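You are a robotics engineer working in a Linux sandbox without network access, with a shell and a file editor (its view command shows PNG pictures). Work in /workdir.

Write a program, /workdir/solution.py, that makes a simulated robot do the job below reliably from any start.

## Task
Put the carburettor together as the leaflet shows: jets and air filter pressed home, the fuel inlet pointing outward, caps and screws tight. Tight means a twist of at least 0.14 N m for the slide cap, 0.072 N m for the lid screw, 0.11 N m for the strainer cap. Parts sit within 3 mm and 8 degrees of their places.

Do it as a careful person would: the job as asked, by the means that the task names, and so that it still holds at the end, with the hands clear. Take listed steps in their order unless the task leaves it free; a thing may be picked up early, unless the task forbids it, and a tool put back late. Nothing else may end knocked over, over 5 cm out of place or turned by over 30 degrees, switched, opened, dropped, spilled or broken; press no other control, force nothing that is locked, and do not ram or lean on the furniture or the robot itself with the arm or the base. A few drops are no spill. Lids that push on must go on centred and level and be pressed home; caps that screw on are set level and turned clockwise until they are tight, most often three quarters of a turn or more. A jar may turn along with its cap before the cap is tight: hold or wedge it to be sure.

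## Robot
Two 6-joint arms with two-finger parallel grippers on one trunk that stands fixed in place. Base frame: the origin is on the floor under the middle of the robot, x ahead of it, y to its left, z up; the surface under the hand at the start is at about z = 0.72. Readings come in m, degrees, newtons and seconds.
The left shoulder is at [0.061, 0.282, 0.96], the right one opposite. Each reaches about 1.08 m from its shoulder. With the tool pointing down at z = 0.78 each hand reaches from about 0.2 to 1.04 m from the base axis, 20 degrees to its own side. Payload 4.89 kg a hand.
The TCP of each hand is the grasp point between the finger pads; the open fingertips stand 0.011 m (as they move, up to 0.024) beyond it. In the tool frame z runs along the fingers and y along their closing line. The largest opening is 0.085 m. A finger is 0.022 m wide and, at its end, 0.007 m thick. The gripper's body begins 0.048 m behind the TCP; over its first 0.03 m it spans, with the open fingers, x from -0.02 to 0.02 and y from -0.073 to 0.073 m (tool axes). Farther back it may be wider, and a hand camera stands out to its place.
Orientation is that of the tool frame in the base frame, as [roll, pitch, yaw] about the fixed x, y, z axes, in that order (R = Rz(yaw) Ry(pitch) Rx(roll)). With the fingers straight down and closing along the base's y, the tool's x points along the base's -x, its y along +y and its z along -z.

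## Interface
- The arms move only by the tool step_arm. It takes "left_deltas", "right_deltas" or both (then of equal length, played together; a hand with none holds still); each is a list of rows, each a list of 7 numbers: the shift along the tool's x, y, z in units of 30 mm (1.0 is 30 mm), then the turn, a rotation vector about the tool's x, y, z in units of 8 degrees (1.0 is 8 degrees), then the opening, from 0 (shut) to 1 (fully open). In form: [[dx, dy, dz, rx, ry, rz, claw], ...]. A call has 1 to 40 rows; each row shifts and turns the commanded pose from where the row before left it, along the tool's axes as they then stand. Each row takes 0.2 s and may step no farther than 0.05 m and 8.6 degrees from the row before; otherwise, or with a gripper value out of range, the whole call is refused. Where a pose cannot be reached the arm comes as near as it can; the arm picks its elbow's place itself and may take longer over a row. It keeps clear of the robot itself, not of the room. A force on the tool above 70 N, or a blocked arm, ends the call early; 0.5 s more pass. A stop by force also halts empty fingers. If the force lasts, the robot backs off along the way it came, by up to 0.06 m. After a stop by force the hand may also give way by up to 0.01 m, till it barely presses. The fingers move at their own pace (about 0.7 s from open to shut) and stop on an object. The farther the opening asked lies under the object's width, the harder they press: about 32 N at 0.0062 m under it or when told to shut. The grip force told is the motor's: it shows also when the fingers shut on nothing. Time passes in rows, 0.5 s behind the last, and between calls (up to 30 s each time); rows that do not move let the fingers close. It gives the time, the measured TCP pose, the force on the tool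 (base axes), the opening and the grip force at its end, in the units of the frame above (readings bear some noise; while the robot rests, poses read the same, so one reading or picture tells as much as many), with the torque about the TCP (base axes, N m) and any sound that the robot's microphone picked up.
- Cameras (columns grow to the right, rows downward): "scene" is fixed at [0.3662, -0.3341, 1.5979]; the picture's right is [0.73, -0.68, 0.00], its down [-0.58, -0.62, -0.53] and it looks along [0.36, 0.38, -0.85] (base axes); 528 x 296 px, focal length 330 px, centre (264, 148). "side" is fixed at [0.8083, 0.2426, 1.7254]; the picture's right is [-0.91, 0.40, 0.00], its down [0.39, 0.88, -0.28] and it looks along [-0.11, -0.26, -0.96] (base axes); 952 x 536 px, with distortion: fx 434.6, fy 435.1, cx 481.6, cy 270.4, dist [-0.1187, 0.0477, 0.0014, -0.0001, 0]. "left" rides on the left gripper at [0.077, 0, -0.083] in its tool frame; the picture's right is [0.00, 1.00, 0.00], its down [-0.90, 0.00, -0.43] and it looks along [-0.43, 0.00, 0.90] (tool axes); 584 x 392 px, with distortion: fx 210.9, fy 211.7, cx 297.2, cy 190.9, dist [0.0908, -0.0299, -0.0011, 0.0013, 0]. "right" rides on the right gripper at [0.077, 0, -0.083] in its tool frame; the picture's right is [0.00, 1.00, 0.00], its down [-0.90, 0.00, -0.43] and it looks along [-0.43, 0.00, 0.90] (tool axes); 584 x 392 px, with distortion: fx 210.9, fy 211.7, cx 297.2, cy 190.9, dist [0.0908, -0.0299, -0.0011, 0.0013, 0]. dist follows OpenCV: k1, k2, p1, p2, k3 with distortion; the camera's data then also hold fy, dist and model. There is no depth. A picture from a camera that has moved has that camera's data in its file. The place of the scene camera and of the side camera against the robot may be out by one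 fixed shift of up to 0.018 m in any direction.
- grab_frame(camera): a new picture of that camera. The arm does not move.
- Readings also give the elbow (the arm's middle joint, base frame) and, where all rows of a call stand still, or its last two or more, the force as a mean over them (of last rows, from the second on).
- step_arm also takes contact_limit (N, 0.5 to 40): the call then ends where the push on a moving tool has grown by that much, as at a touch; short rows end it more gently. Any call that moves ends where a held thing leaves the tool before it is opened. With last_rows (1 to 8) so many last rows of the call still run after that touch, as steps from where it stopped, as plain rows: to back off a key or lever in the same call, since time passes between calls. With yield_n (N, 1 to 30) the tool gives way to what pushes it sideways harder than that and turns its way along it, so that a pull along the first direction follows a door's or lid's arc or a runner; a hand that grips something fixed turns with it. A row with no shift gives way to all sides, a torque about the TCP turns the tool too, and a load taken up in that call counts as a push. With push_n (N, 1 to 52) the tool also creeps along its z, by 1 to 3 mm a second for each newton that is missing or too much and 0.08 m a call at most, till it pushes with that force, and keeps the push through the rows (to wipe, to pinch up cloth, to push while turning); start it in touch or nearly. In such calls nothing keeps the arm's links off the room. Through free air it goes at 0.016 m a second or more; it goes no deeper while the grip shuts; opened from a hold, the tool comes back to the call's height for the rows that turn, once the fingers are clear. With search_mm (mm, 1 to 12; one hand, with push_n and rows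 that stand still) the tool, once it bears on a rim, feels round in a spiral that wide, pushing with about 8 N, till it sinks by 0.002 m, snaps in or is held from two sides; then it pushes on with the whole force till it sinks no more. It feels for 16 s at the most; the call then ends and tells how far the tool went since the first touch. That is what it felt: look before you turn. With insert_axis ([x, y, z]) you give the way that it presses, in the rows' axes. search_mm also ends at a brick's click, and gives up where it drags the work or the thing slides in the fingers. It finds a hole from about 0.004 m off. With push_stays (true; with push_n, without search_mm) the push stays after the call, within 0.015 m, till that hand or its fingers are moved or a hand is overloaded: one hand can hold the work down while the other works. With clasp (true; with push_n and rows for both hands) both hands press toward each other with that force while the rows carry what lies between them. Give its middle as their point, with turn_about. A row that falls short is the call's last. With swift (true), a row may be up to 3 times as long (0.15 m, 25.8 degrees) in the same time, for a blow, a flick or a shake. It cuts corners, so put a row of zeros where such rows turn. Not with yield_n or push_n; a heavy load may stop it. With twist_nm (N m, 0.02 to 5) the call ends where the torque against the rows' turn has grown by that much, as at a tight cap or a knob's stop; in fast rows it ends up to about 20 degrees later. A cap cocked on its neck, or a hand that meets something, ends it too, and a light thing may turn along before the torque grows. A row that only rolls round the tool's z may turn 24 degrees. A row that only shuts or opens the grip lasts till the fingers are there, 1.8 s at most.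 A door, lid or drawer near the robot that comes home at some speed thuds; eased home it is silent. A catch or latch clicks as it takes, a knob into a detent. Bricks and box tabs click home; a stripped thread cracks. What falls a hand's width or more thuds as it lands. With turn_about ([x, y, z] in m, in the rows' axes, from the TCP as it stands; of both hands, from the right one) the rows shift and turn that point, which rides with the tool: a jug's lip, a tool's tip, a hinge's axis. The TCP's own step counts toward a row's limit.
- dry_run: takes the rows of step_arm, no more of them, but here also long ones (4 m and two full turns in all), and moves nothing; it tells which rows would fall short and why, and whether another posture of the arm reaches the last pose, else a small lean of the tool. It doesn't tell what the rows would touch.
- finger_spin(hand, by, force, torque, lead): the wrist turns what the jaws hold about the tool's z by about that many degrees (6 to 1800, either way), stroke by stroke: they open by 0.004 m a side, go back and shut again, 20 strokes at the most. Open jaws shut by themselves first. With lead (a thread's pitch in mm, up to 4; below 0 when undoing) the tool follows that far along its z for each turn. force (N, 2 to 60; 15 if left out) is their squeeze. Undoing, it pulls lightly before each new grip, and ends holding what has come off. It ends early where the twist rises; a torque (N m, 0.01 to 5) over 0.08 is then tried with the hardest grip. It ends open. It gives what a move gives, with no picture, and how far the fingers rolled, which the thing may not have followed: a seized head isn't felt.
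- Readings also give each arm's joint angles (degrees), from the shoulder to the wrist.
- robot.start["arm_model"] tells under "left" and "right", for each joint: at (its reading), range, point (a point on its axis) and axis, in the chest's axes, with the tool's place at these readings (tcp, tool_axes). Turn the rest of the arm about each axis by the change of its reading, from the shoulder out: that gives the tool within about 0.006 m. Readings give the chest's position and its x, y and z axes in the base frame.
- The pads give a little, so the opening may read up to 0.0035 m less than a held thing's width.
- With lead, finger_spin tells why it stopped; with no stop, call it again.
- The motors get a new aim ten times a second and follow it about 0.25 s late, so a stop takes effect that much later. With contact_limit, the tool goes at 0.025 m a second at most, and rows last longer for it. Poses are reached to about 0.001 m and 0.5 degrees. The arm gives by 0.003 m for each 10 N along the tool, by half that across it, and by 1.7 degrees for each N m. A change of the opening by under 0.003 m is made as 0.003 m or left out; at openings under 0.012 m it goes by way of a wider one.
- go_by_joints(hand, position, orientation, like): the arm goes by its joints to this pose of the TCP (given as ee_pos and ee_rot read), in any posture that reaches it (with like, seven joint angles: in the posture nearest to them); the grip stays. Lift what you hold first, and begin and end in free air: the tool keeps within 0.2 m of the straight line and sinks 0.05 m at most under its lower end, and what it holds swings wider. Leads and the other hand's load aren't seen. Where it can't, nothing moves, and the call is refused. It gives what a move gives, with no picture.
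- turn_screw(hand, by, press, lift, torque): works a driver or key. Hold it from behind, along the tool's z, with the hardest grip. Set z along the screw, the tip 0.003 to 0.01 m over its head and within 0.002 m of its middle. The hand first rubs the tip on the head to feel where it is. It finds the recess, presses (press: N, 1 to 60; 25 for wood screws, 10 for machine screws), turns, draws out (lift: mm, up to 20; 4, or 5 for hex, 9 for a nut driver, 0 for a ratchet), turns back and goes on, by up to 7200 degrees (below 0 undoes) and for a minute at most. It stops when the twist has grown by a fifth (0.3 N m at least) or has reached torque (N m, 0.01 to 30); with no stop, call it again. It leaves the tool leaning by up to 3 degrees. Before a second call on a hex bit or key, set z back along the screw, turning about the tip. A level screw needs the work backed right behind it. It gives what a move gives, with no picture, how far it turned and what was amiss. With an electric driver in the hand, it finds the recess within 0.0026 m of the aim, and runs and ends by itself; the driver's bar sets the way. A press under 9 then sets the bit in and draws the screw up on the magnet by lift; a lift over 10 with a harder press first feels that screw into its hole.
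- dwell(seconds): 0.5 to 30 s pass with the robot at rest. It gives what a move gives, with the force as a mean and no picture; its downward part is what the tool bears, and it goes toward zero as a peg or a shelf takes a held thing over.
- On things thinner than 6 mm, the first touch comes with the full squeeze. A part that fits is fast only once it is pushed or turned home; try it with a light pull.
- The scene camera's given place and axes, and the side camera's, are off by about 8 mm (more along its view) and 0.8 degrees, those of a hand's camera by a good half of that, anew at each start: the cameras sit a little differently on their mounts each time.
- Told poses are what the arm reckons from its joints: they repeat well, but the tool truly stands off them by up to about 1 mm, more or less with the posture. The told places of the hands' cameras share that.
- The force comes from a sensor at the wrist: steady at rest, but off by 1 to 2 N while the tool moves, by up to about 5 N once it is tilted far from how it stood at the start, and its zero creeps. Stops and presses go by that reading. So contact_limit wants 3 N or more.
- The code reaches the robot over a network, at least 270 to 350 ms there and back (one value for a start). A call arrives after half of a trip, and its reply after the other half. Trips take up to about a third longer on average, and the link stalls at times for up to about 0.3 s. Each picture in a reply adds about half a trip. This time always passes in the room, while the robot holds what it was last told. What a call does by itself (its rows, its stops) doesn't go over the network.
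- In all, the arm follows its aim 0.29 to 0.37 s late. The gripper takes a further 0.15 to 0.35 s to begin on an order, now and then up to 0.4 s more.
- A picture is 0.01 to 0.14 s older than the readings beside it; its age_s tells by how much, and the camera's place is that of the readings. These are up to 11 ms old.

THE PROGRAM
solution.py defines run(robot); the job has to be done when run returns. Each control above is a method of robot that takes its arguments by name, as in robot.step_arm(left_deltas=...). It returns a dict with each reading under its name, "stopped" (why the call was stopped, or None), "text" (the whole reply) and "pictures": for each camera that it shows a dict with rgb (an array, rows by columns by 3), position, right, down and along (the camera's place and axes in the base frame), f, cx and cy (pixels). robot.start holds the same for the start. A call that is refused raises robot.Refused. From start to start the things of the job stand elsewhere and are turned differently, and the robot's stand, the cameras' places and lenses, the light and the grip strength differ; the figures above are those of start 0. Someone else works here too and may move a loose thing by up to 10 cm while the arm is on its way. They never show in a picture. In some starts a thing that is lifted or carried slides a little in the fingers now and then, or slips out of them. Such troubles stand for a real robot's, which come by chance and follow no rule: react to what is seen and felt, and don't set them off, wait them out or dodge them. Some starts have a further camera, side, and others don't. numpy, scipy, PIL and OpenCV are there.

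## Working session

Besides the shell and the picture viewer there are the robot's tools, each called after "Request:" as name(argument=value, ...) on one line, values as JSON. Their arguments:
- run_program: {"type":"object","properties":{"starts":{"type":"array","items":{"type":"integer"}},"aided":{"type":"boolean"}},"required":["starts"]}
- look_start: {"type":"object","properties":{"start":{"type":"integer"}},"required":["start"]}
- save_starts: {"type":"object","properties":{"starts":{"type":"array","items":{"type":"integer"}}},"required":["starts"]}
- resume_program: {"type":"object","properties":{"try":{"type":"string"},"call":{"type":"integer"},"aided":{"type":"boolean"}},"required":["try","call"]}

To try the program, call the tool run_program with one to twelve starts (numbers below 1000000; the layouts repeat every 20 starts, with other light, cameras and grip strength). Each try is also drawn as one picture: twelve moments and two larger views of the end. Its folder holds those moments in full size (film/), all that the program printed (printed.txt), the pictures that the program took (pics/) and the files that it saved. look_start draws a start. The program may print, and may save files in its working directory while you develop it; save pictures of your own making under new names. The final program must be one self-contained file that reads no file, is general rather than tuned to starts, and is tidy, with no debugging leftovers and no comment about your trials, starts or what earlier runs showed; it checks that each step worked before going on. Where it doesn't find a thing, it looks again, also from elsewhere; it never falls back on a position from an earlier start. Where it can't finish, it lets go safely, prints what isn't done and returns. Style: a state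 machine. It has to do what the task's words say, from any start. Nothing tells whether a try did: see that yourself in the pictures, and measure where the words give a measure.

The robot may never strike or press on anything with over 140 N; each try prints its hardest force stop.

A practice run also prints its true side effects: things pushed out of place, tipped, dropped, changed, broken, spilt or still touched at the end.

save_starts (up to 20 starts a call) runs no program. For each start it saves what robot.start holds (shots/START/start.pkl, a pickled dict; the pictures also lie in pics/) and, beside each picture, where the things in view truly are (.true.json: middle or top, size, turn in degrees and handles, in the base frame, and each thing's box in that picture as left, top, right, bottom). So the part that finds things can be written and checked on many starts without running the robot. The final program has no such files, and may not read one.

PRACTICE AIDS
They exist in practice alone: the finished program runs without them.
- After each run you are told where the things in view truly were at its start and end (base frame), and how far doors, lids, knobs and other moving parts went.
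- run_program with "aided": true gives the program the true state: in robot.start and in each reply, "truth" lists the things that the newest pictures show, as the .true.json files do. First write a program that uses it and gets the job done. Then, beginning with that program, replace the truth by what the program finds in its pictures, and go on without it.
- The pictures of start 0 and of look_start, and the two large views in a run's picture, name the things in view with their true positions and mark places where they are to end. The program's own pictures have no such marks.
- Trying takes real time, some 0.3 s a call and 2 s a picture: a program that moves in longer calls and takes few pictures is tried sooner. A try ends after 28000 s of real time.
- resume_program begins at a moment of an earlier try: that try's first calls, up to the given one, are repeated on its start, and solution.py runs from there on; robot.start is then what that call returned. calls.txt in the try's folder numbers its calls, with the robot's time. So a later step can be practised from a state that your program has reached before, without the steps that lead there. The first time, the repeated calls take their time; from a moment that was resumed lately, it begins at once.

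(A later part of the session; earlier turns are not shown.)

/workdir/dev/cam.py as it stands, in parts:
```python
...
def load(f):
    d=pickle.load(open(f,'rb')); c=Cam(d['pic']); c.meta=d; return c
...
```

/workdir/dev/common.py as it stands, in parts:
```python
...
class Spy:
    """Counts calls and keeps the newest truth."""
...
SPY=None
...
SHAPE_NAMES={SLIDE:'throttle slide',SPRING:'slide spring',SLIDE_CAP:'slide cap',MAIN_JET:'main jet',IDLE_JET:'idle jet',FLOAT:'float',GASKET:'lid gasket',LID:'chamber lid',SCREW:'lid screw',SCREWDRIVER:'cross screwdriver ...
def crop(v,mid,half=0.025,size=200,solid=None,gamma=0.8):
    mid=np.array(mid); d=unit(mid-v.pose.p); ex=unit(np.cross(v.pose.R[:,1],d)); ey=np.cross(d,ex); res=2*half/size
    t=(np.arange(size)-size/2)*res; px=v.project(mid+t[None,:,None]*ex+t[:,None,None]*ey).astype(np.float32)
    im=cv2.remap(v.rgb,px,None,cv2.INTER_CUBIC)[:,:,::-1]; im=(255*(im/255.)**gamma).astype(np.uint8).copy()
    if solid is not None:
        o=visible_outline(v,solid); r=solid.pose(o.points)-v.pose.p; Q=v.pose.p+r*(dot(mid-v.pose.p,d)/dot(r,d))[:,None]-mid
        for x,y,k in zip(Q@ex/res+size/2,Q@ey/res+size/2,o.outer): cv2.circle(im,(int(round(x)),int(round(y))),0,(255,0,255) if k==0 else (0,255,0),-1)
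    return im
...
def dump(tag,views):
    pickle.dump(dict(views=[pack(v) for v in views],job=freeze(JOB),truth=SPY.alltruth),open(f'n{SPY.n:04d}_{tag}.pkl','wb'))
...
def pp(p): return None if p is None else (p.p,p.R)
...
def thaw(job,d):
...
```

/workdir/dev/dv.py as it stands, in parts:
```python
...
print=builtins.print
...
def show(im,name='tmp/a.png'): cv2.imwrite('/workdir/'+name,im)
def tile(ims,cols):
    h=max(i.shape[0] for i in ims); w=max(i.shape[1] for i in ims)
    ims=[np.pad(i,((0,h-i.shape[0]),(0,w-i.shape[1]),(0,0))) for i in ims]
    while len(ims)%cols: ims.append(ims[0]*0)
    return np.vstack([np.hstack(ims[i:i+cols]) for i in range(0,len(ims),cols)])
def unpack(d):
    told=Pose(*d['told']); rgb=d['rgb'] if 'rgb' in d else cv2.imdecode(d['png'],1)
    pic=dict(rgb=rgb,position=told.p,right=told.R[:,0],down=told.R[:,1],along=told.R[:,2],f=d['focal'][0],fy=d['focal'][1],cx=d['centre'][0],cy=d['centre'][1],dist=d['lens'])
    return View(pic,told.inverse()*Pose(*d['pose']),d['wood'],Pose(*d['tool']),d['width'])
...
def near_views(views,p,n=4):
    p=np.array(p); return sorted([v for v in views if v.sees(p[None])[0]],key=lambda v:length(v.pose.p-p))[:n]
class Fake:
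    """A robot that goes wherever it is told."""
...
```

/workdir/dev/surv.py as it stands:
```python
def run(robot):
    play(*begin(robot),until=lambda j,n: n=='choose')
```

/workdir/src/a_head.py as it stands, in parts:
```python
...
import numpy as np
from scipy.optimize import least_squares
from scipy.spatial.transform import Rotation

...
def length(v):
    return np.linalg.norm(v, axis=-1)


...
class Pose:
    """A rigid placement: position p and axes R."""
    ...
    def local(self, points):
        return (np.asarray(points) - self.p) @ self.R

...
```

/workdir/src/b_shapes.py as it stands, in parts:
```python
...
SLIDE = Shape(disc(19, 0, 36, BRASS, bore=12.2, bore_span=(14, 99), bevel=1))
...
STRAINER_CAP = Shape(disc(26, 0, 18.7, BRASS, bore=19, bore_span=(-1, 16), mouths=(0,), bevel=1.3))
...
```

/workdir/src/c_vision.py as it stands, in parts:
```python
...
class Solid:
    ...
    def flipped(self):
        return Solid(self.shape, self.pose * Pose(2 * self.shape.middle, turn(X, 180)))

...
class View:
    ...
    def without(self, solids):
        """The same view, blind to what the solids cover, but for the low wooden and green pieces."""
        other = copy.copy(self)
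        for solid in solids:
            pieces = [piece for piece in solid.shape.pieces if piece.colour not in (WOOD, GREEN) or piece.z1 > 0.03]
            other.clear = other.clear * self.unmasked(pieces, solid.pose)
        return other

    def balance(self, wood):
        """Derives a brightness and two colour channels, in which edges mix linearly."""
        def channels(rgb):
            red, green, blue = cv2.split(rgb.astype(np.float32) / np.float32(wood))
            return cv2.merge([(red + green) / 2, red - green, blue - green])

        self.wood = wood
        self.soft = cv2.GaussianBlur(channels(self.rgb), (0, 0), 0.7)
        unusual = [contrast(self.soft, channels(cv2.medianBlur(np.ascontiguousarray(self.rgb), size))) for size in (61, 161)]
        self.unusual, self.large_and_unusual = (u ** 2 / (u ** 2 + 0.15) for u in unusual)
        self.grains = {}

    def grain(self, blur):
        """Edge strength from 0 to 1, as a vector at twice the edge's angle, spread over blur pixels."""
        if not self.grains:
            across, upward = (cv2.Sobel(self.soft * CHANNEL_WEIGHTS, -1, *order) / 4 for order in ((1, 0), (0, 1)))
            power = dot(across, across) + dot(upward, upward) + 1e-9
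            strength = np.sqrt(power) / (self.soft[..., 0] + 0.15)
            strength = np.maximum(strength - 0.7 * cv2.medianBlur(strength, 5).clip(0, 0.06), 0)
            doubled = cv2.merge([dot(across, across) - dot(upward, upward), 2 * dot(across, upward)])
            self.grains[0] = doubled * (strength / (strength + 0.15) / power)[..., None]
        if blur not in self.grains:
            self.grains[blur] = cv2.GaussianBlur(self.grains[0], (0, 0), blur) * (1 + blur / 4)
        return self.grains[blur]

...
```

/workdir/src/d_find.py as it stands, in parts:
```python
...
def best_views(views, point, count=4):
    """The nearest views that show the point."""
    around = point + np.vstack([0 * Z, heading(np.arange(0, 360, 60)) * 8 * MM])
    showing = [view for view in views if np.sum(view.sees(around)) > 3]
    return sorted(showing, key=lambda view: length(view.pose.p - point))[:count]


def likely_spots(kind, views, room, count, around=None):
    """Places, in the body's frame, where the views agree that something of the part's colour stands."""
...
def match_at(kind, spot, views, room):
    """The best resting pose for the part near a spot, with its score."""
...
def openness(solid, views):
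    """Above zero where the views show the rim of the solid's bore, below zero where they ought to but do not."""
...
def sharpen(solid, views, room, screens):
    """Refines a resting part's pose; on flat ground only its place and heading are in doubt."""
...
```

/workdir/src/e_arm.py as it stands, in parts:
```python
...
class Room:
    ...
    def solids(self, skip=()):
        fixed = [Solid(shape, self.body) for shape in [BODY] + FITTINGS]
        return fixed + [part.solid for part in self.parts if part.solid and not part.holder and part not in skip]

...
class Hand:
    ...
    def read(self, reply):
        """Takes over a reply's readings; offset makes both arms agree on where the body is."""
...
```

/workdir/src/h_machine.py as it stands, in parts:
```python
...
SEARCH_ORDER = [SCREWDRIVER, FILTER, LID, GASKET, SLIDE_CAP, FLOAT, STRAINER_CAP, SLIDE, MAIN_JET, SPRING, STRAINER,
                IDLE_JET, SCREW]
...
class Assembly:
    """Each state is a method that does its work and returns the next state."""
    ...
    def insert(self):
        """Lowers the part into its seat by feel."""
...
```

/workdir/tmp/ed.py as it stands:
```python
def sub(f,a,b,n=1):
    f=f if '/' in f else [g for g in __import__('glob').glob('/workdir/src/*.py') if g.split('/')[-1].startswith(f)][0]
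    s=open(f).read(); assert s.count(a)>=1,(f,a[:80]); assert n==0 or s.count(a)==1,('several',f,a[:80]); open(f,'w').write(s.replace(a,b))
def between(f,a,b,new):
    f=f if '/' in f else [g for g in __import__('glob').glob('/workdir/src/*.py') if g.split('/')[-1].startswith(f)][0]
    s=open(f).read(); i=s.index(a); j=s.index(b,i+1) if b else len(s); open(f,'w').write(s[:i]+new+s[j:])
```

```bash
cd /workdir && sed -n 183,250p runs/039_start33/log.txt | cut -c1-220; ls runs/039_start33/*.png | tail -30 | xargs -n1 basename | tr '\n' ' '
```

```text
   500: seated 3 0.69  | err [-0.5  0.5  0.6] tilt 0/0
   500: off [-0.5  0.2  0.3]mm [-0.1  0.1  0.8]deg 
500 choose lid  t=1468 real=1384
500 locate near lid screw  t=1468 real=1384
   507: locate 3 1.12 1.12  | err [-0.1  0.2  0.7] tilt 80/80
507 pick near lid screw  t=1491 real=1394
   507: grip left passing 16.00 1.50 0.00 True 
   514: pre-grasp 0.74 0.67  | err [0.4 0.5 0.5] tilt 80/80
   515: approach False -0.97 
      [518 step_arm] stopped in row 4 (left hand): the held thing left the tool; the commanded pose is now the measured one
pick: the near lid screw did not come up
518 recover near lid screw  t=1522 real=1403
520 locate near lid screw  t=1525 real=1404
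   527: locate 3 1.01 0.70  | err [-0.7  0.7  0.7] tilt 80/80
527 pick near lid screw  t=1546 real=1414
   527: grip left passing 16.00 1.42 0.00 True 
   530: pre-grasp 0.71 0.21  | err [-0.8  0.9  0.6] tilt 80/80
   531: approach True -0.77 
535 carry near lid screw  t=1568 real=1420
535 hand_over near lid screw  t=1568 real=1420
      [540 step_arm] heard: thud | stopped in row 6 (left hand): the held thing left the tool; the commanded pose is now the measured one
hand_over: the right arm did not get through: stopped in row 6 (left hand): the held thing left the tool; the commanded pose is now the measured one
540 recover near lid screw  t=1589 real=1430
542 carry near lid screw  t=1592 real=1431
542 hand_over near lid screw  t=1592 real=1431
   548: passing 2 0.62 [ 0.5  6.1 -4. ]mm [0.  0.1 0.1]deg  | err [ 33.2 114.5 136.6] tilt 40/80
hand_over: the near lid screw has slid too far into the fingers
548 recover near lid screw  t=1613 real=1442
550 carry near lid screw  t=1619 real=1443
550 set_aside near lid screw  t=1619 real=1443
555 locate near lid screw  t=1633 real=1451
   563: locate 3 0.68 124.23  | err [1.3 0.4 1.2] tilt 80/80
   569: locate 3 0.99 1.86  | err [-0.5  0.5  0.8] tilt 80/80
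569 pick near lid screw  t=1685 real=1474
   569: grip right passing 16.00 1.32 0.00 True 
   575: pre-grasp 0.52 0.36  | err [-0.4  0.4  0.4] tilt 80/80
   576: approach True -0.77 
580 carry near lid screw  t=1710 real=1483
580 hand_over near lid screw  t=1710 real=1483
   586: passing 2 0.69 [ 0.3 -1.4 -0. ]mm [ 0.  -0.1  0.1]deg  | err [ 0.1 -0.4 -0.3] tilt 40/41
   592: taker False [-0.03  0.73  0.22] 
597 align near lid screw  t=1763 real=1510
   603: held 2 0.55 [ 5.7 -2.9  9.7]mm [-0. -0.  0.]deg  | err [ 6.  -2.2  8.2] tilt 0/1
align: there is no room to fit the near lid screw with this grip
604 recover near lid screw  t=1795 real=1534
606 carry near lid screw  t=1799 real=1535
606 align near lid screw  t=1799 real=1535
align: there is no room to fit the near lid screw with this grip
606 recover near lid screw  t=1799 real=1536
608 carry near lid screw  t=1802 real=1537
608 set_aside near lid screw  t=1802 real=1537
615 locate near lid screw  t=1819 real=1547
   622: locate 3 0.67 9.14  | err [0.8 2.2 0.5] tilt 180/0
622 pick near lid screw  t=1844 real=1556
   622: grip left passing 16.00 0.00 0.00 False 
   629: pre-grasp 0.64 0.61  | err [1.2 2.6 0.5] tilt 180/0
   630: approach False -0.31 
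pick: the fingers shut to 9.1 mm, not on the near lid screw
634 recover near lid screw  t=1876 real=1569
636 locate near lid screw  t=1880 real=1570
   643: locate 3 0.71 0.43  | err [1.1 2.5 0.5] tilt 180/0
643 pick near lid screw  t=1906 real=1587
   643: grip left passing 16.00 0.00 0.01 False 
   647: pre-grasp 0.64 0.35  | err [0.9 2.8 0.5] tilt 179/0
   648: approach False -0.59 
pick: the fingers shut to 9.1 mm, not on the near lid screw
652 recover near lid screw  t=1942 real=1600
654 locate near lid screw  t=1945 real=1601
n0417_seated.png n0435_seated.png n0442_locate.png n0448_pre-grasp.png n0464_locate.png n0467_pre-grasp.png n0477_held.png n0500_seated.png n0507_locate.png n0514_pre-grasp.png n0527_locate.png n0530_pre-grasp.png n0548_passing.png n0563_locate.png n0569_locate.png n0575_pre-grasp.png n0586_passing.png n0603_held.png n0622_locate.png n0629_pre-grasp.png n0643_locate.png n0647_pre-grasp.png n0661_locate.png n0668_pre-grasp.png n0682_locate.png n0689_pre-grasp.png n0703_locate.png n0710_pre-grasp.png n0727_locate.png n0734_pre-grasp.png 
```

```bash
cd /workdir && sed -n 8,22p runs/039_start39/log.txt | cut -c1-200;  sed -n 38,150p runs/039_start39/log.txt | grep -v survey | cut -c1-200; cat src/b_shapes.py | sed -n 150,263p
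```

```text
54 survey   t=135 real=138
   89: survey screwdriver 0.94 [-110.32 -234.88   11.24]  | err [-0.7 -0.6 -3.8] tilt 86/0
   89: survey air filter 0.95 [ -10.   -245.02   21.32]  | err [-1.3 -0.6  0.3] tilt 0/0
   89: survey lid 0.99 [140.04 313.1   11.67]  | err [-1.5 -0.1 -0.3] tilt 13/14
   89: survey gasket 1.80 [ 50.8  225.23  11.62]  | err [-0.6 -0.2 -1.4] tilt 1/0
   89: survey slide cap 1.22 [  99.36 -294.08    9.83]  | err [-0.9 -0.4 -1.2] tilt 0/0
   89: survey float 1.10 [112.94 -63.89  14.96]  | err [-0.8 -0.2 -2.1] tilt 0/0
   89: survey strainer cap 1.24 [-54.35 324.18   8.81]  | err [-0.9 -0.5 -0.2] tilt 0/0
   89: survey throttle slide 1.39 [  76.79 -140.8    17.1 ]  | err [-0.8 -0.2 -0.9] tilt 0/0
   89: survey main jet 1.04 [  38.04 -131.38    4.4 ]  | err [-0.6  0.2 -0.6] tilt 84/84
   89: survey spring 0.90 [-57.35 507.59  -6.52]  | err [-195.3  712.9    0.4] tilt 90/90
   89: survey strainer 1.21 [-94.97 -62.7    9.59]  | err [-0.7 -0.4 -0.4] tilt 0/0
   89: survey idle jet 1.06 [ -27.92 -151.97    3.38]  | err [-0.5 -0.6 -0.6] tilt 90/90
   89: survey near lid screw 1.02 [-104.81  104.54    2.71]  | err [-0.9 -0.2 -0.3] tilt 80/80
   89: survey far lid screw 0.91 [-104.33  179.82    2.73]  | err [-0.6  0.1 -0.3] tilt 80/80
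   TRUE throttle slide [ 0.9  0.5 60. ] 81.0 0 [42. 78.]
127 choose throttle slide  t=321 real=812
127 locate spring  t=321 real=812
   133: locate failed 0.66  | err [-219.1  711.4    0.2] tilt 90/90
locate: the spring is not to be seen
133 recover spring  t=345 real=831
171 choose spring  t=434 real=909
171 locate spring  t=434 real=909
   176: locate 2 0.68 28.82  | err [-270.5  692.7    0.3] tilt 90/90
   180: locate failed 0.64  | err [-236.9  694.9    0.1] tilt 90/90
locate: the spring is not to be seen
180 recover spring  t=501 real=941
215 choose spring  t=588 real=1012
215 locate spring  t=588 real=1012
   220: locate 2 0.75 27.05  | err [-223.5  711.     0.3] tilt 90/90
220 pick spring  t=639 real=1034
pick: there is no room to take the spring
221 recover spring  t=648 real=1037
223 locate spring  t=651 real=1037
   227: locate 2 0.76 43.37  | err [-180.3  714.2    0.5] tilt 90/90
   233: locate 2 0.72 22.35  | err [-202.5  712.4    0.4] tilt 90/90
233 pick spring  t=685 real=1063
pick: there is no room to take the spring
234 recover spring  t=692 real=1065
236 locate spring  t=695 real=1066
   241: locate 2 0.73 24.76  | err [-177.9  714.3    0.3] tilt 90/90
241 pick spring  t=712 real=1081
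pick: there is no room to take the spring
242 recover spring  t=721 real=1084
244 locate spring  t=724 real=1085
   248: locate 2 0.69 23.84  | err [-201.6  712.5    0.2] tilt 90/90
248 pick spring  t=740 real=1100
pick: there is no room to take the spring
249 recover spring  t=749 real=1102
251 locate spring  t=752 real=1103
   256: locate 2 0.59 37.16  | err [-238.7  709.7    0.4] tilt 90/90
   260: locate 2 0.71 84.36  | err [-322.8  703.1    0.4] tilt 90/90
   264: locate 2 0.69 29.62  | err [-295.6  691.2    0.1] tilt 90/90
264 pick spring  t=809 real=1142
pick: there is no room to take the spring
265 recover spring  t=815 real=1144
267 locate spring  t=818 real=1145
   271: locate 2 0.66 50.70  | err [-345.4  700.8    0.1] tilt 90/90
   275: locate 2 0.56 12.45  | err [-344.1  688.4   -0. ] tilt 90/90
   279: locate 2 0.66 47.56  | err [-391.6  685.5    0. ] tilt 90/90
locate: the spring is not to be seen
279 recover spring  t=871 real=1177
318 choose spring  t=961 real=1256
318 locate spring  t=961 real=1256
   326: locate 3 0.71 1.17  | err [ 29.1 417.4   0.3] tilt 90/90
326 pick spring  t=1024 real=1274
pick: there is no room to take the spring
327 recover spring  t=1032 real=1277
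329 locate spring  t=1036 real=1278
   337: locate 3 0.69 63.79  | err [ 16.7 354.8  -0.4] tilt 90/90
   345: locate 3 0.68 20.37  | err [ 28.5 371.4   0.3] tilt 90/90
345 pick spring  t=1099 real=1306
pick: there is no room to take the spring
346 recover spring  t=1107 real=1309
348 locate spring  t=1111 real=1310
   355: locate 3 0.69 44.80  | err [-10.4 393.6   0.9] tilt 88/90
   362: locate 3 0.59 28.32  | err [ 17.3 387.8   0.2] tilt 90/90
362 pick spring  t=1161 real=1334
   364: grip left rough 44.00 2.75 0.00 True 
   370: pre-grasp 0.68 1.45  | err [ 16.1 387.8  -0.6] tilt 90/90
   371: approach False -1.95 
pick: the fingers shut to 0.0 mm, not on the spring
375 recover spring  t=1199 real=1345
377 finish spring  t=1202 real=1346
Not done: spring, slide cap, main jet, idle jet, float, gasket, lid, near lid screw, far lid screw, screwdriver, strainer, strainer cap, air filter.
END 378 None real=1348
        return min(0.03, self.distance(near).min()) if len(near) else 0.03

    def cast(self, eye, targets):
        """For rays from the eye through the targets: the range and colour of the first surface."""
        rays = unit(targets - eye)
        centre = dot(self.middle - eye, rays)
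        ranges, colours = np.maximum(centre - self.reach, 0.025), np.full(len(rays), NOTHING)
        live = np.flatnonzero(length(eye + rays * centre[:, None] - self.middle) < self.reach)
        while len(live):
            gaps = np.array([piece.distance(eye + rays[live] * ranges[live, None]) for piece in self.pieces])
            hit = gaps.min(0) < 0
            colours[live[hit]] = np.array([piece.colour for piece in self.pieces])[gaps.argmin(0)[hit]]
            ranges[live] += np.where(hit, 0, np.maximum(gaps.min(0), 0.6 * MM))
            live = live[~hit & (ranges[live] < centre[live] + self.reach)]
        return np.where(colours == NOTHING, np.inf, ranges), colours

    def outline(self, eye):
        """The edges that show from the eye, which is given in the shape's own axes."""
        found = [piece.contours(eye, self.spacing) for piece in self.pieces if piece.edges]
        points, tangents = (np.vstack(column) for column in zip(*found))
        normals = unit(np.cross(tangents, points - eye))
        depth = length(points - eye)
        near = np.maximum(*[self.cast(eye, points + s * 0.2 * MM * normals)[0] for s in (-1, 1)])
        keep = (near > depth - 1.2 * MM) & (self.distance(points) > -0.2 * MM)
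        points, normals, silhouette = points[keep], normals[keep], np.isinf(near[keep])
        (_, inner), (_, outer) = (self.cast(eye, points + s * 0.9 * MM * normals) for s in (-1, 1))
        flip = inner == NOTHING
        found = Outline(points, np.where(flip[:, None], -normals, normals),
                        np.where(flip, outer, inner), np.where(flip, inner, outer))
        return found[(found.inner != NOTHING) & (silhouette | (found.outer != NOTHING))
                     & ~(self.is_smooth & (found.inner == found.outer))]

    def stock_outline(self, key, count=60):
        """Points, normals, colours and relative length of the outline from a direction on a coarse grid."""
        if key not in self.outlines:
            polar, bearing = np.radians(10 * key[0] + 5), 20 * key[1]
            whole = self.outline(self.middle + 0.17 * (np.sin(polar) * heading(bearing) + np.cos(polar) * Z))
            weight = np.cumsum(np.where(whole.outer == whole.inner, 0.5, 1.0))
            few = whole[np.searchsorted(weight, (np.arange(count) + 0.5) * weight[-1] / count)]
            extent = weight[-1] * self.spacing / (2 * np.pi * self.reach)
            self.outlines[key] = (np.float32(few.points - self.middle), np.float32(few.normals), few.inner, extent)
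        return self.outlines[key]


SLIDE = Shape(disc(19, 0, 36, BRASS, bore=12.2, bore_span=(14, 99), bevel=1))
SPRING = Shape(disc(11, 0, 32, GREY, bore=8.5, mouths=(0, 1), bevel=0.5))
SLIDE_CAP = Shape(disc(34, 0, 13.5, GREY, bore=25, bore_span=(-1, 11), mouths=(0,), bevel=1.0),
                  disc(9.6, 13.5, 22, BRASS))
MAIN_JET = Shape(disc(5.3, 0, 23, BRASS, bevel=1), disc(11, 23, 37, BRASS, bevel=1))
IDLE_JET = Shape(disc(4, 0, 16, BRASS, bevel=0.7), disc(8, 16, 29, BRASS, bevel=0.7))
FLOAT = Shape(disc(30, 0, 24, CREAM, bevel=1.2), disc(3, 24, 34, BRASS))
GASKET = Shape(flange(48, 5.5, 0, 1.5, RED, bore=36.5), is_round=False)
LID = Shape(flange(47.6, 5.5, 0, 5, GREY), disc(39, 1, 8.3, GREY, bevel=1), disc(22.4, 8.3, 22.8, GREY),
            disc(18.2, 22.8, 32, GREY, bore=13.4), disc(6.6, 11, 32, BRASS, at=(0, 0, 13), along=Y, bevel=1), is_round=False)
SCREW = Shape(disc(4.1, 0, 14.5, GREY, bevel=0.4), disc(8.7, 14, 17, GREY), disc(8.6, 14.1, 18.3, GREY, bevel=1.3),
              spacing=MM)
STRAINER = Shape(disc(12, 0, 2, CREAM, bevel=0.4), disc(11.5, 2, 18, GREY), disc(12, 18, 20, CREAM, bevel=0.4))
STRAINER_CAP = Shape(disc(26, 0, 18.7, BRASS, bore=19, bore_span=(-1, 16), mouths=(0,), bevel=1.3))
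FILTER = Shape(disc(34, 0, 14, DARK), disc(56, 14, 17, GREY, bevel=0.7), disc(53, 17, 40, RED),
               disc(56, 40, 43, GREY, bevel=0.7))
SCREWDRIVER = Shape(disc(5, 0, 5, DARK, bevel=2.3), disc(5, 2.5, 15.5, DARK), disc(5, 15.5, 104, GREY),
                    disc(25.8, 103, 128, GREEN, bevel=7), disc(24.8, 113, 128, GREEN), disc(25.5, 128, 138, DARK),
                    disc(29, 138, 147, DARK), disc(31.5, 147, 187.5, DARK), disc(31.4, 176, 205, GREEN, bevel=11),
                    is_smooth=True, spacing=2 * MM)

# The body's origin lies on the board under the slide's tower; x points to the leaflet, y to the chamber.
CHAMBER, INTAKE, MAIN_BOSS, IDLE_BOSS = (0, 54, 0), (-52, 0, 0), (14, -34, 0), (-14, -34, 0)
BODY = Shape(
    box((-72, 72), (-90, 90), (0, 8), GREEN), box((41, 49), (-25, 25), (8, 68), GREEN),
    disc(24.2, 77, 85.5, GREY, bore=19.6), disc(27, 25, 77, GREY, bore=19.6, mouths=()),
    flange(48, 4.7, 67, 73.3, GREY, bore=34, at=CHAMBER), disc(35.6, 73.3, 76.8, GREY, bore=32, at=CHAMBER),
    disc(38, 25, 67, GREY, bore=32, at=CHAMBER, mouths=()),
    disc(15.2, 30, 64.5, GREY, bore=5.8, at=MAIN_BOSS), disc(15.2, 30, 64.5, GREY, bore=4.2, at=IDLE_BOSS),
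    disc(27.2, 40, 72.3, GREY, bore=21.8, at=INTAKE),
    disc(27, -55, 41, GREY, at=(0, 0, 40), along=X, edges=False),
    box((-22, 22), (-42, 36), (20, 30), GREY, edges=False), box((-21, 21), (-82, -48), (7, 8), GREY, edges=False),
    is_round=False, spacing=2 * MM)
FITTINGS = [Shape(piece) for piece in (
    disc(14, 0, 25, WOOD, at=(-5, -150, 0)), disc(11, 0, 17, WOOD, at=(-5, -200, 0)),
    disc(22, 0, 7, WOOD, at=(65, -205, 0)), disc(23, 0, 6, WOOD, at=(-35, 250, 0)),
    disc(17.5, 0, 6, WOOD, at=(-35, 150, 0)), disc(17.5, 0, 6, WOOD, at=(-35, 195, 0)),
    box((26, 34), (210, 240), (0, 12), WOOD), box((66, 74), (210, 240), (0, 12), WOOD),
    box((-82, -72), (-20, 20), (0, 7), WOOD), box((72, 82), (-20, 20), (0, 7), WOOD),
    box((-20, 20), (-100, -90), (0, 7), WOOD), box((-20, 20), (90, 100), (0, 7), WOOD))]
BOARD = box((-150, 120), (-390, 390), (-12, 0), WOOD)
BENCH = box((-400, 600), (-1200, 560), (-100, -12))
WALL = box((-900, 900), (552, 700), (-100, 1500))
CLUTTER = [box((-290, -50), (-1200, -470), (-12, 195)), box((-50, 500), (-1200, -520), (-12, 135)),
           box((-290, 500), (-1200, -600), (-12, 255))]
LEAFLET = box((0, 100), (-212, 212), (-2, 308))
LEAFLET_SHAPE = Shape(LEAFLET, spacing=50 * MM)
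BOARD_THICKNESS = 12 * MM
LEAFLET_LEAN = 30


def finger_reach(width):
    """How far the fingertips stand beyond the TCP at this opening."""
    return np.sqrt((57.5 * MM) ** 2 - (width / 2 - 5.7 * MM) ** 2) - 33 * MM


def gripper(width, known={}):
    """The gripper in the tool frame, from the pads back to the wrist, with the camera last."""
    half = round(width / MM) / 2
    if half not in known:
        end = finger_reach(2 * half * MM) / MM
        finger = [((-11, 11), (half, half + 7.5), (end - 38, end)),
                  ((-10, 10), (half, half + 13.5), (end - 38, end - 7)),
                  ((-14, 14), (half, half + 32), (end - 58, end - 36)),
                  ((-20, 20), (max(half - 8, 0), max(half + 34, 54)), (-60, end - 52))]
        pieces = [box(x, np.multiply(y, side), z) for x, y, z in finger for side in (-1, 1)]
        known[half] = Shape(*pieces, box((-20, 20), (-75, 75), (-98, -48)), disc(78, -200, -75, DARK),
                            box((58, 103), (-21, 21), (-124, -82)), is_round=False, spacing=8 * MM)
    return known[half]
```

```bash
cd /workdir && python3 - <<'E'
import cv2,numpy as np
exec(open('dev/dv.py').read())
r='runs/039_start33/'
ims=[cv2.imread(r+f) for f in ['n0514_pre-grasp.png','n0548_passing.png','n0586_passing.png','n0603_held.png','n0622_locate.png','n0629_pre-grasp.png']]
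show(tile([np.hstack(ims[:3]),np.hstack(ims[3:])],1))
E
```

```text
(no output)
```

View /workdir/tmp/a.png

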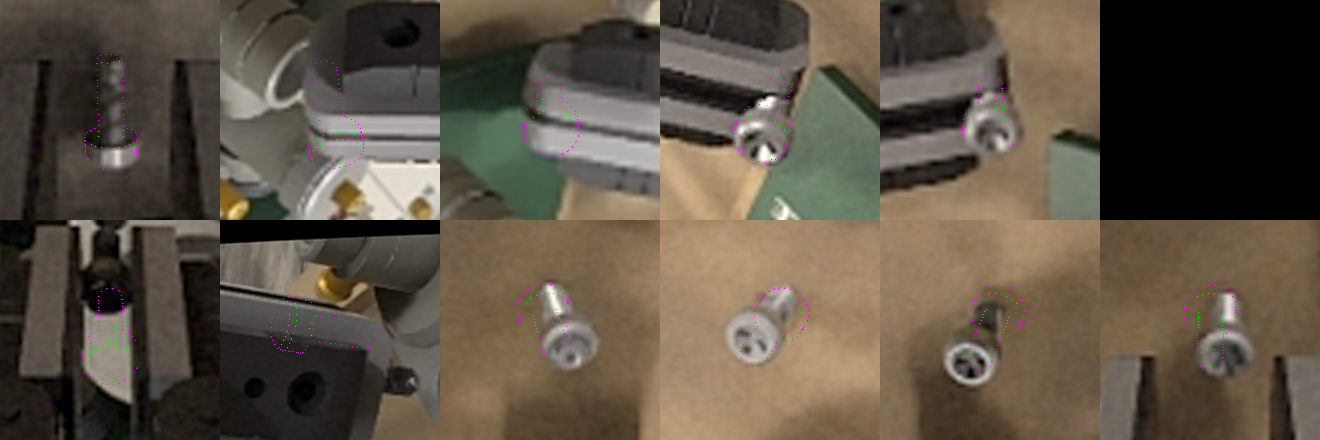

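```bash
cd /workdir && cat tmp/surv.py; python3 - <<'E'
exec(open('dev/dv.py').read())
n=pickle.load(open('runs/039_start39/n0089_survey.pkl','rb'))
views=[unpack(v) for v in n['views']]
p=np.array([0.876,-0.156,0.725])
vs=near_views(views,p,5)
body=Pose(*n['job']['body'])
print([ (body.local(v.pose.p)*1000).round() for v in vs])
big=cv2.resize(vs[0].rgb[:,:,::-1],None,fx=1.2,fy=1.2)
show(tile([np.hstack([crop(v,p,0.04,260) for v in vs]),np.hstack([big,cv2.resize(views[6].rgb[:,:,::-1],None,fx=1.0,fy=1.2)])],1))
E
```

```text
import sys
exec(open('/workdir/dev/dv.py').read())
fs=sorted(glob.glob('/workdir/runs/'+(sys.argv[2] if len(sys.argv)>2 else '03[78]*')+'/n0*_survey.pkl'))
fs=[f for f in fs if 'views' in pickle.load(open(f,'rb')) and 'shape' not in pickle.load(open(f,'rb'))]
for f in fs[int(sys.argv[1])::2]:
    n=pickle.load(open(f,'rb')); d=n['job']; r=Fake(d); SPY=Spy(r); job=Assembly(r); thaw(job,d); room=job.room
    views=[unpack(v) for v in n['views']]; t0=time.time()
    loose=[p for p in room.parts if not p.done]
    views=[v.without(room.solids(loose)) for v in views]
    for p in loose: p.solid=None
    out=[]
    for part in sorted(loose,key=lambda part:SEARCH_ORDER.index(part.shape)):
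        score,part.solid=find(part,views,room,room.solids())
        if not part.solid: out.append(f'{part.name}:NONE'); continue
        views=[v.without([part.solid]) for v in views]
        T=n['truth'].get(SHAPE_NAMES[part.shape])
        if not T: out.append(f'{part.name}:{score:.2f}?'); continue
        t=min(T,key=lambda t:length(t['centre']-part.solid.middle)); e=length(t['centre']-part.solid.middle)*1e3
        tilt=angle(part.solid.pose.axis,Z)
        bad=e>5 or (abs(tilt-t['tilt'])>12 and part.fit!=TOOL)
        out.append(f"{part.name.split()[-1]}:{score:.2f}"+(f" BAD({e:.0f}mm at {(room.body.local(part.solid.middle)*1e3).round()} true {(room.body.local(t['centre'])*1e3).round()} tilt {tilt:.0f}/{t['tilt']})" if bad else ''))
    print(f[14:-11],f'{time.time()-t0:.0f}s',' '.join(out),flush=True)
[array([  74., -225.,  201.]), array([  73., -355.,  201.]), array([ -86., -160.,  200.]), array([ -87., -291.,  201.])]
```

View /workdir/tmp/a.png

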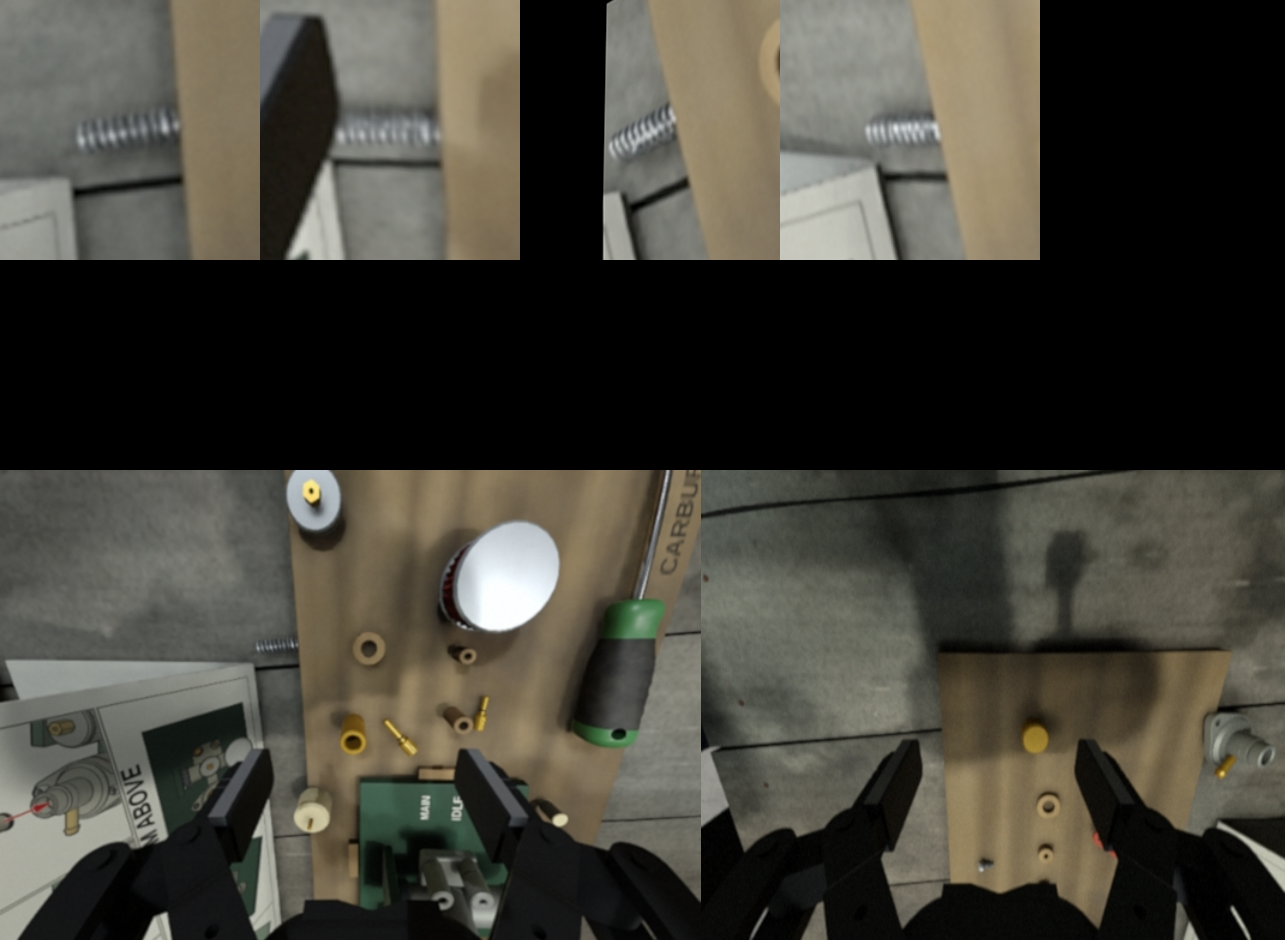

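```bash
cd /workdir && for s in 41 43 30 32 34 37; do echo == $s; ls runs/039_start$s | tr '\n' ' '; tail -2 runs/039_start$s/log.txt | cut -c1-150; tail -2 runs/039_start$s/printed.txt; done; dmesg 2>/dev/null | tail -5; free -m; cat /sys/fs/cgroup/memory.max 2>/dev/null; sed -n 1,150p src/b_shapes.py
```

```text
== 41
c0000.pkl c0052.pkl log.txt n0088_survey.pkl pics printed.txt solution.py    88: survey screwdriver 0.91 [-110.93 -234.63   11.25]  | err [ 1.1 -0.9 -3.1] tilt 87/0
   88: survey air filter 1.05 [ -22.48 -301.14   20.16]  | err [ 0.8 -1.1 -0.2] tilt 0/0
== 43
c0000.pkl c0056.pkl log.txt n0096_survey.pkl pics printed.txt solution.py    96: survey air filter 1.08 [ -21.43 -338.5    19.52]  | err [ 0.7 -0.2 -1.3] tilt 0/0
   96: survey lid 1.21 [ 48.45 379.28  15.63]  | err [ 0.6 -0.3 -0.2] tilt 0/0
== 30
c0000.pkl c0053.pkl log.txt n0091_survey.pkl pics printed.txt solution.py    91: survey screwdriver 0.87 [-108.91 -235.28   12.92]  | err [ 1.   0.1 -1.5] tilt 87/0
   91: survey air filter 1.00 [   6.13 -348.76   19.33]  | err [ 0.8  0.4 -1.1] tilt 0/0
== 32
c0000.pkl c0053.pkl log.txt n0088_survey.pkl pics printed.txt solution.py    88: survey screwdriver 0.94 [-109.61 -235.1    12.33]  | err [-0.5 -1.2 -3.2] tilt 87/0
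   88: survey air filter 1.07 [ -12.47 -302.61   19.19]  | err [-0.4 -0.8 -2.3] tilt 0/0
== 34
c0000.pkl c0058.pkl log.txt n0098_survey.pkl pics printed.txt solution.py    98: survey screwdriver 0.94 [-110.62 -235.41   12.52]  | err [ 0.8 -1.9 -2.3] tilt 86/0
   98: survey air filter 1.04 [ -29.35 -347.75   19.9 ]  | err [ 0.4 -1.  -0.9] tilt 0/0
== 37
c0000.pkl c0050.pkl log.txt n0088_survey.pkl pics printed.txt solution.py    88: survey screwdriver 0.88 [-110.47 -235.01   11.06]  | err [ 0.7 -0.9 -3.8] tilt 86/0
   88: survey air filter 1.02 [ -47.92 -301.95   19.26]  | err [ 0.4 -0.7 -1.6] tilt 0/0
               total        used        free      shared  buff/cache   available
Mem:            3984         352        3375          13         484        3632
Swap:              0           0           0

# ----------------------------------------------------------------------------------------- shapes

NOTHING, BRASS, GREY, CREAM, RED, GREEN, WOOD, DARK = range(8)


class Piece:
    """A flat section drawn out from z0 to z1: a disc or ring, a box, or the two-eared flange."""

    EAR_SPAN, EAR_RADIUS = 30 * MM, 7 * MM

    def __init__(self, kind, size, z0, z1, colour, bore=0.0, at=(0, 0, 0), along=Z, edges=True, mouths=(1,),
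                 bore_span=(-999, 999), bevel=0.0):
        self.kind, self.size, self.bevel = kind, np.multiply(size, MM), bevel * MM
        self.bore, self.bore_span = bore * MM, np.multiply(bore_span, MM)
        self.z0, self.z1, self.colour, self.edges = z0 * MM, z1 * MM, colour, edges
        self.pose = Pose(np.multiply(at, MM), swing(Z, along))
        self.mouths = [(self.z0, self.z1)[end] for end in mouths]
        self.rings = {}
        self.cage = self.skin(max(4 * MM, np.max(self.size) / 8))

    def distance(self, points):
        """Distance to the surface, below zero inside."""
        q = self.pose.local(points)
        x, y = np.abs(q[..., 0]), np.abs(q[..., 1])
        if self.kind == "box":
            a, b = x - self.size[0], y - self.size[1]
            d = np.hypot(np.maximum(a, 0), np.maximum(b, 0)) + np.minimum(np.maximum(a, b), 0)
        elif self.kind == "flange":
            s = (self.size[0] - self.EAR_RADIUS) / self.EAR_SPAN
            t = np.clip(x - y * s / np.sqrt(1 - s * s), 0, self.EAR_SPAN)
            d = np.hypot(x - t, y) - (self.size[0] - s * t)
            d = np.maximum(d, self.size[1] - np.hypot(x - self.EAR_SPAN, y))
        else:
            d = np.hypot(x, y) - self.size
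        z = q[..., 2]
        d, h = d + self.bevel, np.maximum(self.z0 - z, z - self.z1) + self.bevel
        d = np.hypot(np.maximum(d, 0), np.maximum(h, 0)) + np.minimum(np.maximum(d, h), 0) - self.bevel
        if self.bore:
            low, high = self.bore_span
            d = np.maximum(d, np.minimum(self.bore - np.hypot(x, y), np.minimum(z - low, high - z)))
        return d

    def loops(self, spacing):
        """The section's outlines as (points, outward normals, is a hole)."""
        if spacing not in self.rings:
            self.rings[spacing] = self.trace(spacing)
        return self.rings[spacing]

    def trace(self, spacing):
        def hull(centres, radii):
            n = heading(np.arange(0.25, 360, 0.5))
            k = np.argmax(n @ centres.T + radii, 1)
            ring = centres[k] + n * radii[k, None]
            ring = np.vstack([ring, ring[:1]])
            run = np.r_[0, np.cumsum(length(np.diff(ring, axis=0)) + 1e-9)]
            at = np.linspace(0, run[-1], max(12, int(run[-1] / spacing)), endpoint=False) + 1e-4
            before, after = (np.stack([np.interp(at + e, run, c) for c in ring.T], -1) for e in (0, 1e-4))
            return before, np.cross(unit(after - before), Z)

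        holes = [(0 * X, self.bore)] if self.bore else []
        if self.kind == "box":
            outer = hull(self.corners(), np.full(4, 1e-5))
        elif self.kind == "flange":
            ears = np.outer([0, -1, 1], X * self.EAR_SPAN)
            outer = hull(ears, np.array([self.size[0], self.EAR_RADIUS, self.EAR_RADIUS]))
            holes += [(ear, self.size[1]) for ear in ears[1:]]
        else:
            outer = hull(np.zeros((1, 3)), np.array([self.size]))
        inner = [hull(centre[None], np.array([radius])) for centre, radius in holes]
        return [(*outer, False)] + [(points, -normals, True) for points, normals in inner]

    def skin(self, spacing):
        """Points spread over the outer wall."""
        levels = np.linspace(self.z0, self.z1, 2 + int((self.z1 - self.z0) / spacing))
        ring = self.loops(spacing)[0][0]
        if self.kind == "box":
            ring = np.vstack([ring, self.corners()])
        return self.pose((ring + levels[:, None, None] * Z).reshape(-1, 3))

    def corners(self):
        return np.array(list(itertools.product((-1, 1), (-1, 1), (0,)))) * np.r_[self.size, 0]

    def contours(self, eye, spacing):
        """Points and tangents of the rims and side lines that may show as edges from the eye."""
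        eye = self.pose.local(eye)
        points, tangents = [], []
        for ring, normals, is_hole in self.loops(spacing):
            for z, outward in ((self.z0, -Z), (self.z1, Z)):
                sight = eye - ring - z * Z
                endwise, sideways = dot(sight, outward)[:, None], dot(sight, normals)[:, None]
                grazed = np.where(endwise * sideways < 0, abs(endwise) * normals + abs(sideways) * outward,
                                  normals + outward)
                if not is_hole or (endwise[0] > 0 and z in self.mouths):
                    points.append(ring + z * Z + (0 if is_hole else self.bevel) * (unit(grazed) - normals - outward))
                    tangents.append(np.cross(Z, normals))
        ring, normals, _ = self.loops(spacing / 8)[0]
        facing = dot(eye - ring, normals) > 0
        levels = np.arange(self.z0 + self.bevel + spacing / 2, self.z1 - self.bevel, spacing)
        for corner in ring[facing != np.roll(facing, 1)]:
            points.append(corner + levels[:, None] * Z)
            tangents.append(np.tile(Z, (len(levels), 1)))
        return self.pose(np.vstack(points)), np.vstack(tangents) @ self.pose.R.T


def disc(diameter, z0, z1, colour, bore=0.0, **more):
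    return Piece("disc", diameter / 2, z0, z1, colour, bore / 2, **more)


def box(x, y, z, colour=DARK, **more):
    size, middle = (np.ptp(x) / 2, np.ptp(y) / 2), (np.mean(x), np.mean(y), 0)
    return Piece("box", size, min(z), max(z), colour, at=middle, **more)


def flange(width, hole, z0, z1, colour, bore=0.0, **more):
    return Piece("flange", (width / 2, hole / 2), z0, z1, colour, bore / 2, **more)


@dataclass
class Outline:
    """Edge points of a shape seen from one side, with the colours to be expected on both sides."""
    points: np.ndarray
    normals: np.ndarray
    inner: np.ndarray
    outer: np.ndarray

    def __getitem__(self, keep):
        return Outline(self.points[keep], self.normals[keep], self.inner[keep], self.outer[keep])


class Shape:
    """A solid made of pieces. A round one looks alike from all sides of its z axis; a smooth one has no creases."""

    def __init__(self, *pieces, is_round=True, is_smooth=False, spacing=1.5 * MM):
        self.pieces, self.is_round, self.is_smooth, self.spacing = pieces, is_round, is_smooth, spacing
        self.skin = np.vstack([piece.skin(np.clip(np.max(piece.size) / 3, 2 * MM, max(spacing, 2 * MM)))
                               for piece in pieces])
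        self.middle = np.round((self.skin.min(0) + self.skin.max(0)) / 2, 4)
        self.reach = length(self.skin - self.middle).max()
        self.bounds = self.skin.min(0) - 0.03, self.skin.max(0) + 0.03
        self.feelers = self.skin[RANDOM.permutation(len(self.skin))[:400]]
        self.outlines = {}

    def distance(self, points):
        return np.min([piece.distance(points) for piece in self.pieces], 0)

    def gap_to(self, points):
        """The distance to the nearest of the points, up to 3 cm."""
        near = points[np.all((points > self.bounds[0]) & (points < self.bounds[1]), 1)]
        return min(0.03, self.distance(near).min()) if len(near) else 0.03
```

```bash
cd /workdir && python3 - <<'E'
import sys; sys.path.insert(0,'tmp')
from ed import *
sub('a',"from scipy.optimize import least_squares\n","")
sub('c','''        self.grains = {}

    def grain(self, blur):''','''        self.grains = {}

    def grain(self, blur):''')
sub('c','''        if blur not in self.grains:
            self.grains[blur] = cv2.GaussianBlur(self.grains[0], (0, 0), blur) * (1 + blur / 4)
        return self.grains[blur]''','''        return cv2.GaussianBlur(self.grains[0], (0, 0), blur) * (1 + blur / 4) if blur else self.grains[0]''')
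E
python3 tmp/mem.py; python3 - <<'E'
exec(open('/workdir/dev/dv.py').read())
import os
fs=sorted(glob.glob('/workdir/runs/039_start39/n*locate*.png'))
ims=[cv2.imread(f) for f in fs]
show(tile([ims[i] for i in (1,2,4,9,14,15,17,18)],2))
E
```

```text
libs 89 MB 89
src 214 MB 125
views 214 MB 213
screwdriver 0.98 3.1s 307 MB 274
air filter 1.03 2.5s 307 MB 271
lid 0.98 7.2s 324 MB 303
gasket 1.79 3.7s 324 MB 303
slide cap 1.23 1.5s 324 MB 291
float 1.12 1.9s 324 MB 281
strainer cap 1.20 1.5s 324 MB 294
throttle slide 1.38 1.6s 324 MB 281
main jet 1.05 1.7s 324 MB 302
spring 0.87 5.7s 324 MB 303
strainer 1.19 1.4s 324 MB 303
idle jet 1.08 1.5s 324 MB 303
near lid screw 1.01 1.3s 324 MB 303
far lid screw 0.89 1.2s 324 MB 303
```

View /workdir/tmp/a.png

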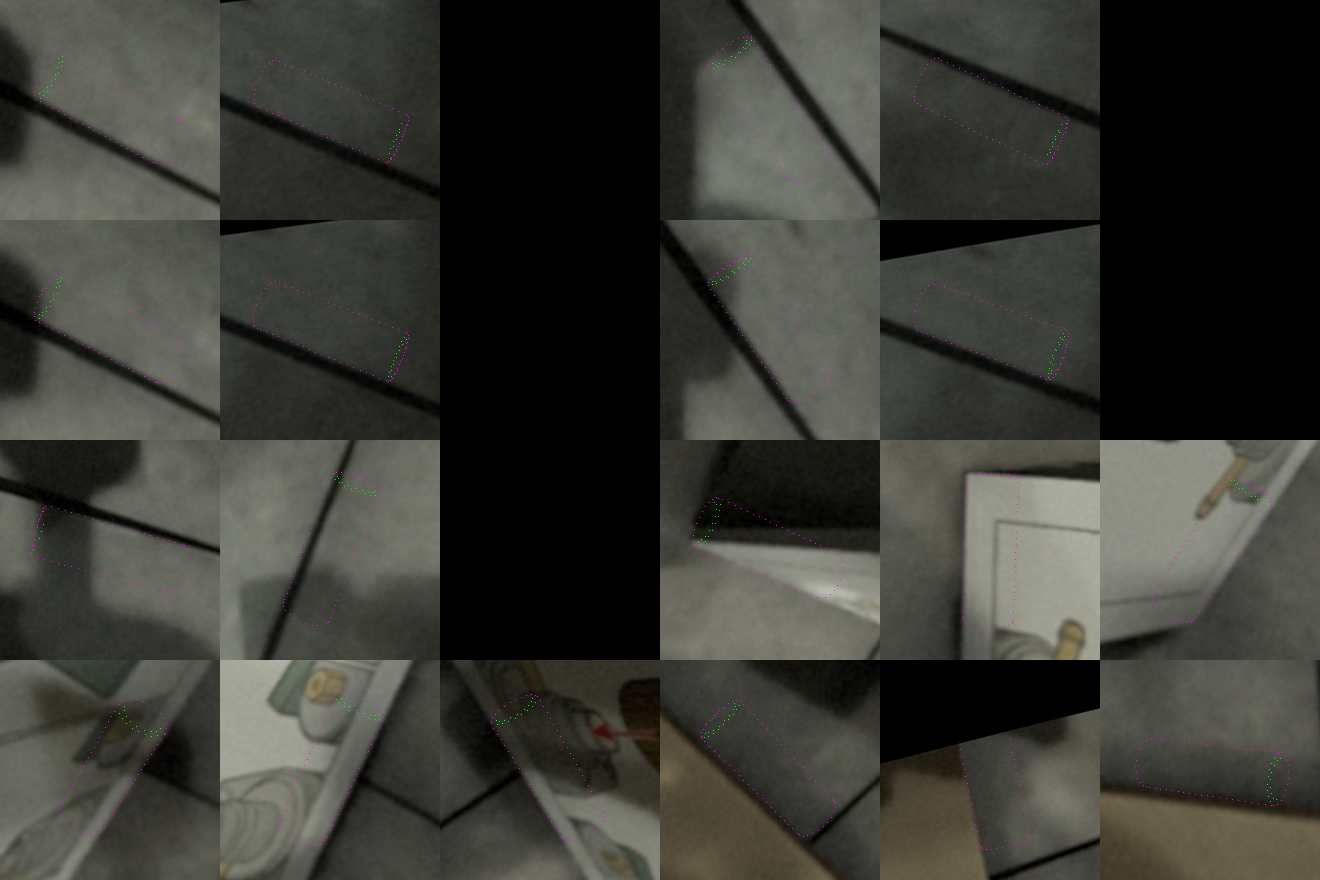

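```bash
cd /workdir && cat > tmp/cand.py <<'E'
import sys
exec(open('/workdir/dev/dv.py').read())
fs=sorted(glob.glob('/workdir/runs/03[789]*/n0*_survey.pkl'))
fs=[f for f in fs if 'shape' not in pickle.load(open(f,'rb')) and int(f.split('/n')[-1][:4])<120]
import os
for f in fs[int(sys.argv[1])::2]:
    of='/workdir/tmp/cand_'+f.split('/')[-2]+'.pkl'
    if os.path.exists(of): continue
    n=pickle.load(open(f,'rb')); d=n['job']; r=Fake(d); SPY=Spy(r); job=Assembly(r); thaw(job,d); room=job.room
    views=[unpack(v) for v in n['views']]; t0=time.time()
    loose=[p for p in room.parts if not p.done]
    views=[v.without(room.solids(loose)) for v in views]
    for p in loose: p.solid=None
    out=[]
    for part in sorted(loose,key=lambda part:SEARCH_ORDER.index(part.shape)):
        T=n['truth'].get(SHAPE_NAMES[part.shape],[])
        small=part.shape.reach<0.022
        spots=likely_spots(part,views,room,30 if small else 6)
        found=[match_at(part,s,views,room) for s in spots]
        found=sorted([(m[0],k,m[1]) for k,m in enumerate(found) if m[1]],key=lambda m:-m[0])
        best=None; cands=[]
        for j,(score,k,solid) in enumerate(found):
            e=min([length(t['centre']-solid.middle) for t in T]+[9])
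            if j>=(8 if small else 2) and e>0.008: continue
            near=best_views(views,solid.middle)
            if part.shape in (SLIDE, STRAINER_CAP): solid=max(solid,solid.flipped(),key=lambda way:openness(way,near))
            if not near: continue
            solid,share=sharpen(solid,near,room,room.solids())
            e=min([length(t['centre']-solid.middle) for t in T]+[9])
            cands.append(dict(rank=k,score=score,share=share,pose=pp(solid.pose),err=e,near=[views.index(v) for v in near]))
            if e<0.006 and (best is None or score+share>best[0]): best=(score+share,solid)
        out.append((part.name,cands,best and pp(best[1].pose)))
        if best: part.solid=best[1]; views=[v.without([part.solid]) for v in views]
    pickle.dump((f,out),open(of,'wb'))
    print(f,f'{time.time()-t0:.0f}s',[o[0] for o in out if o[2] is None],flush=True)
E
export OMP_NUM_THREADS=1 OPENBLAS_NUM_THREADS=1; (python3 tmp/cand.py 0 > tmp/c0.txt 2>&1 &) ; python3 tmp/cand.py 1 > tmp/c1.txt 2>&1; cat tmp/c0.txt tmp/c1.txt
```

```text
Still running in the background as job /tmp/bash_jobs.1000/dc1d44e900a4 (pid 13191).
```

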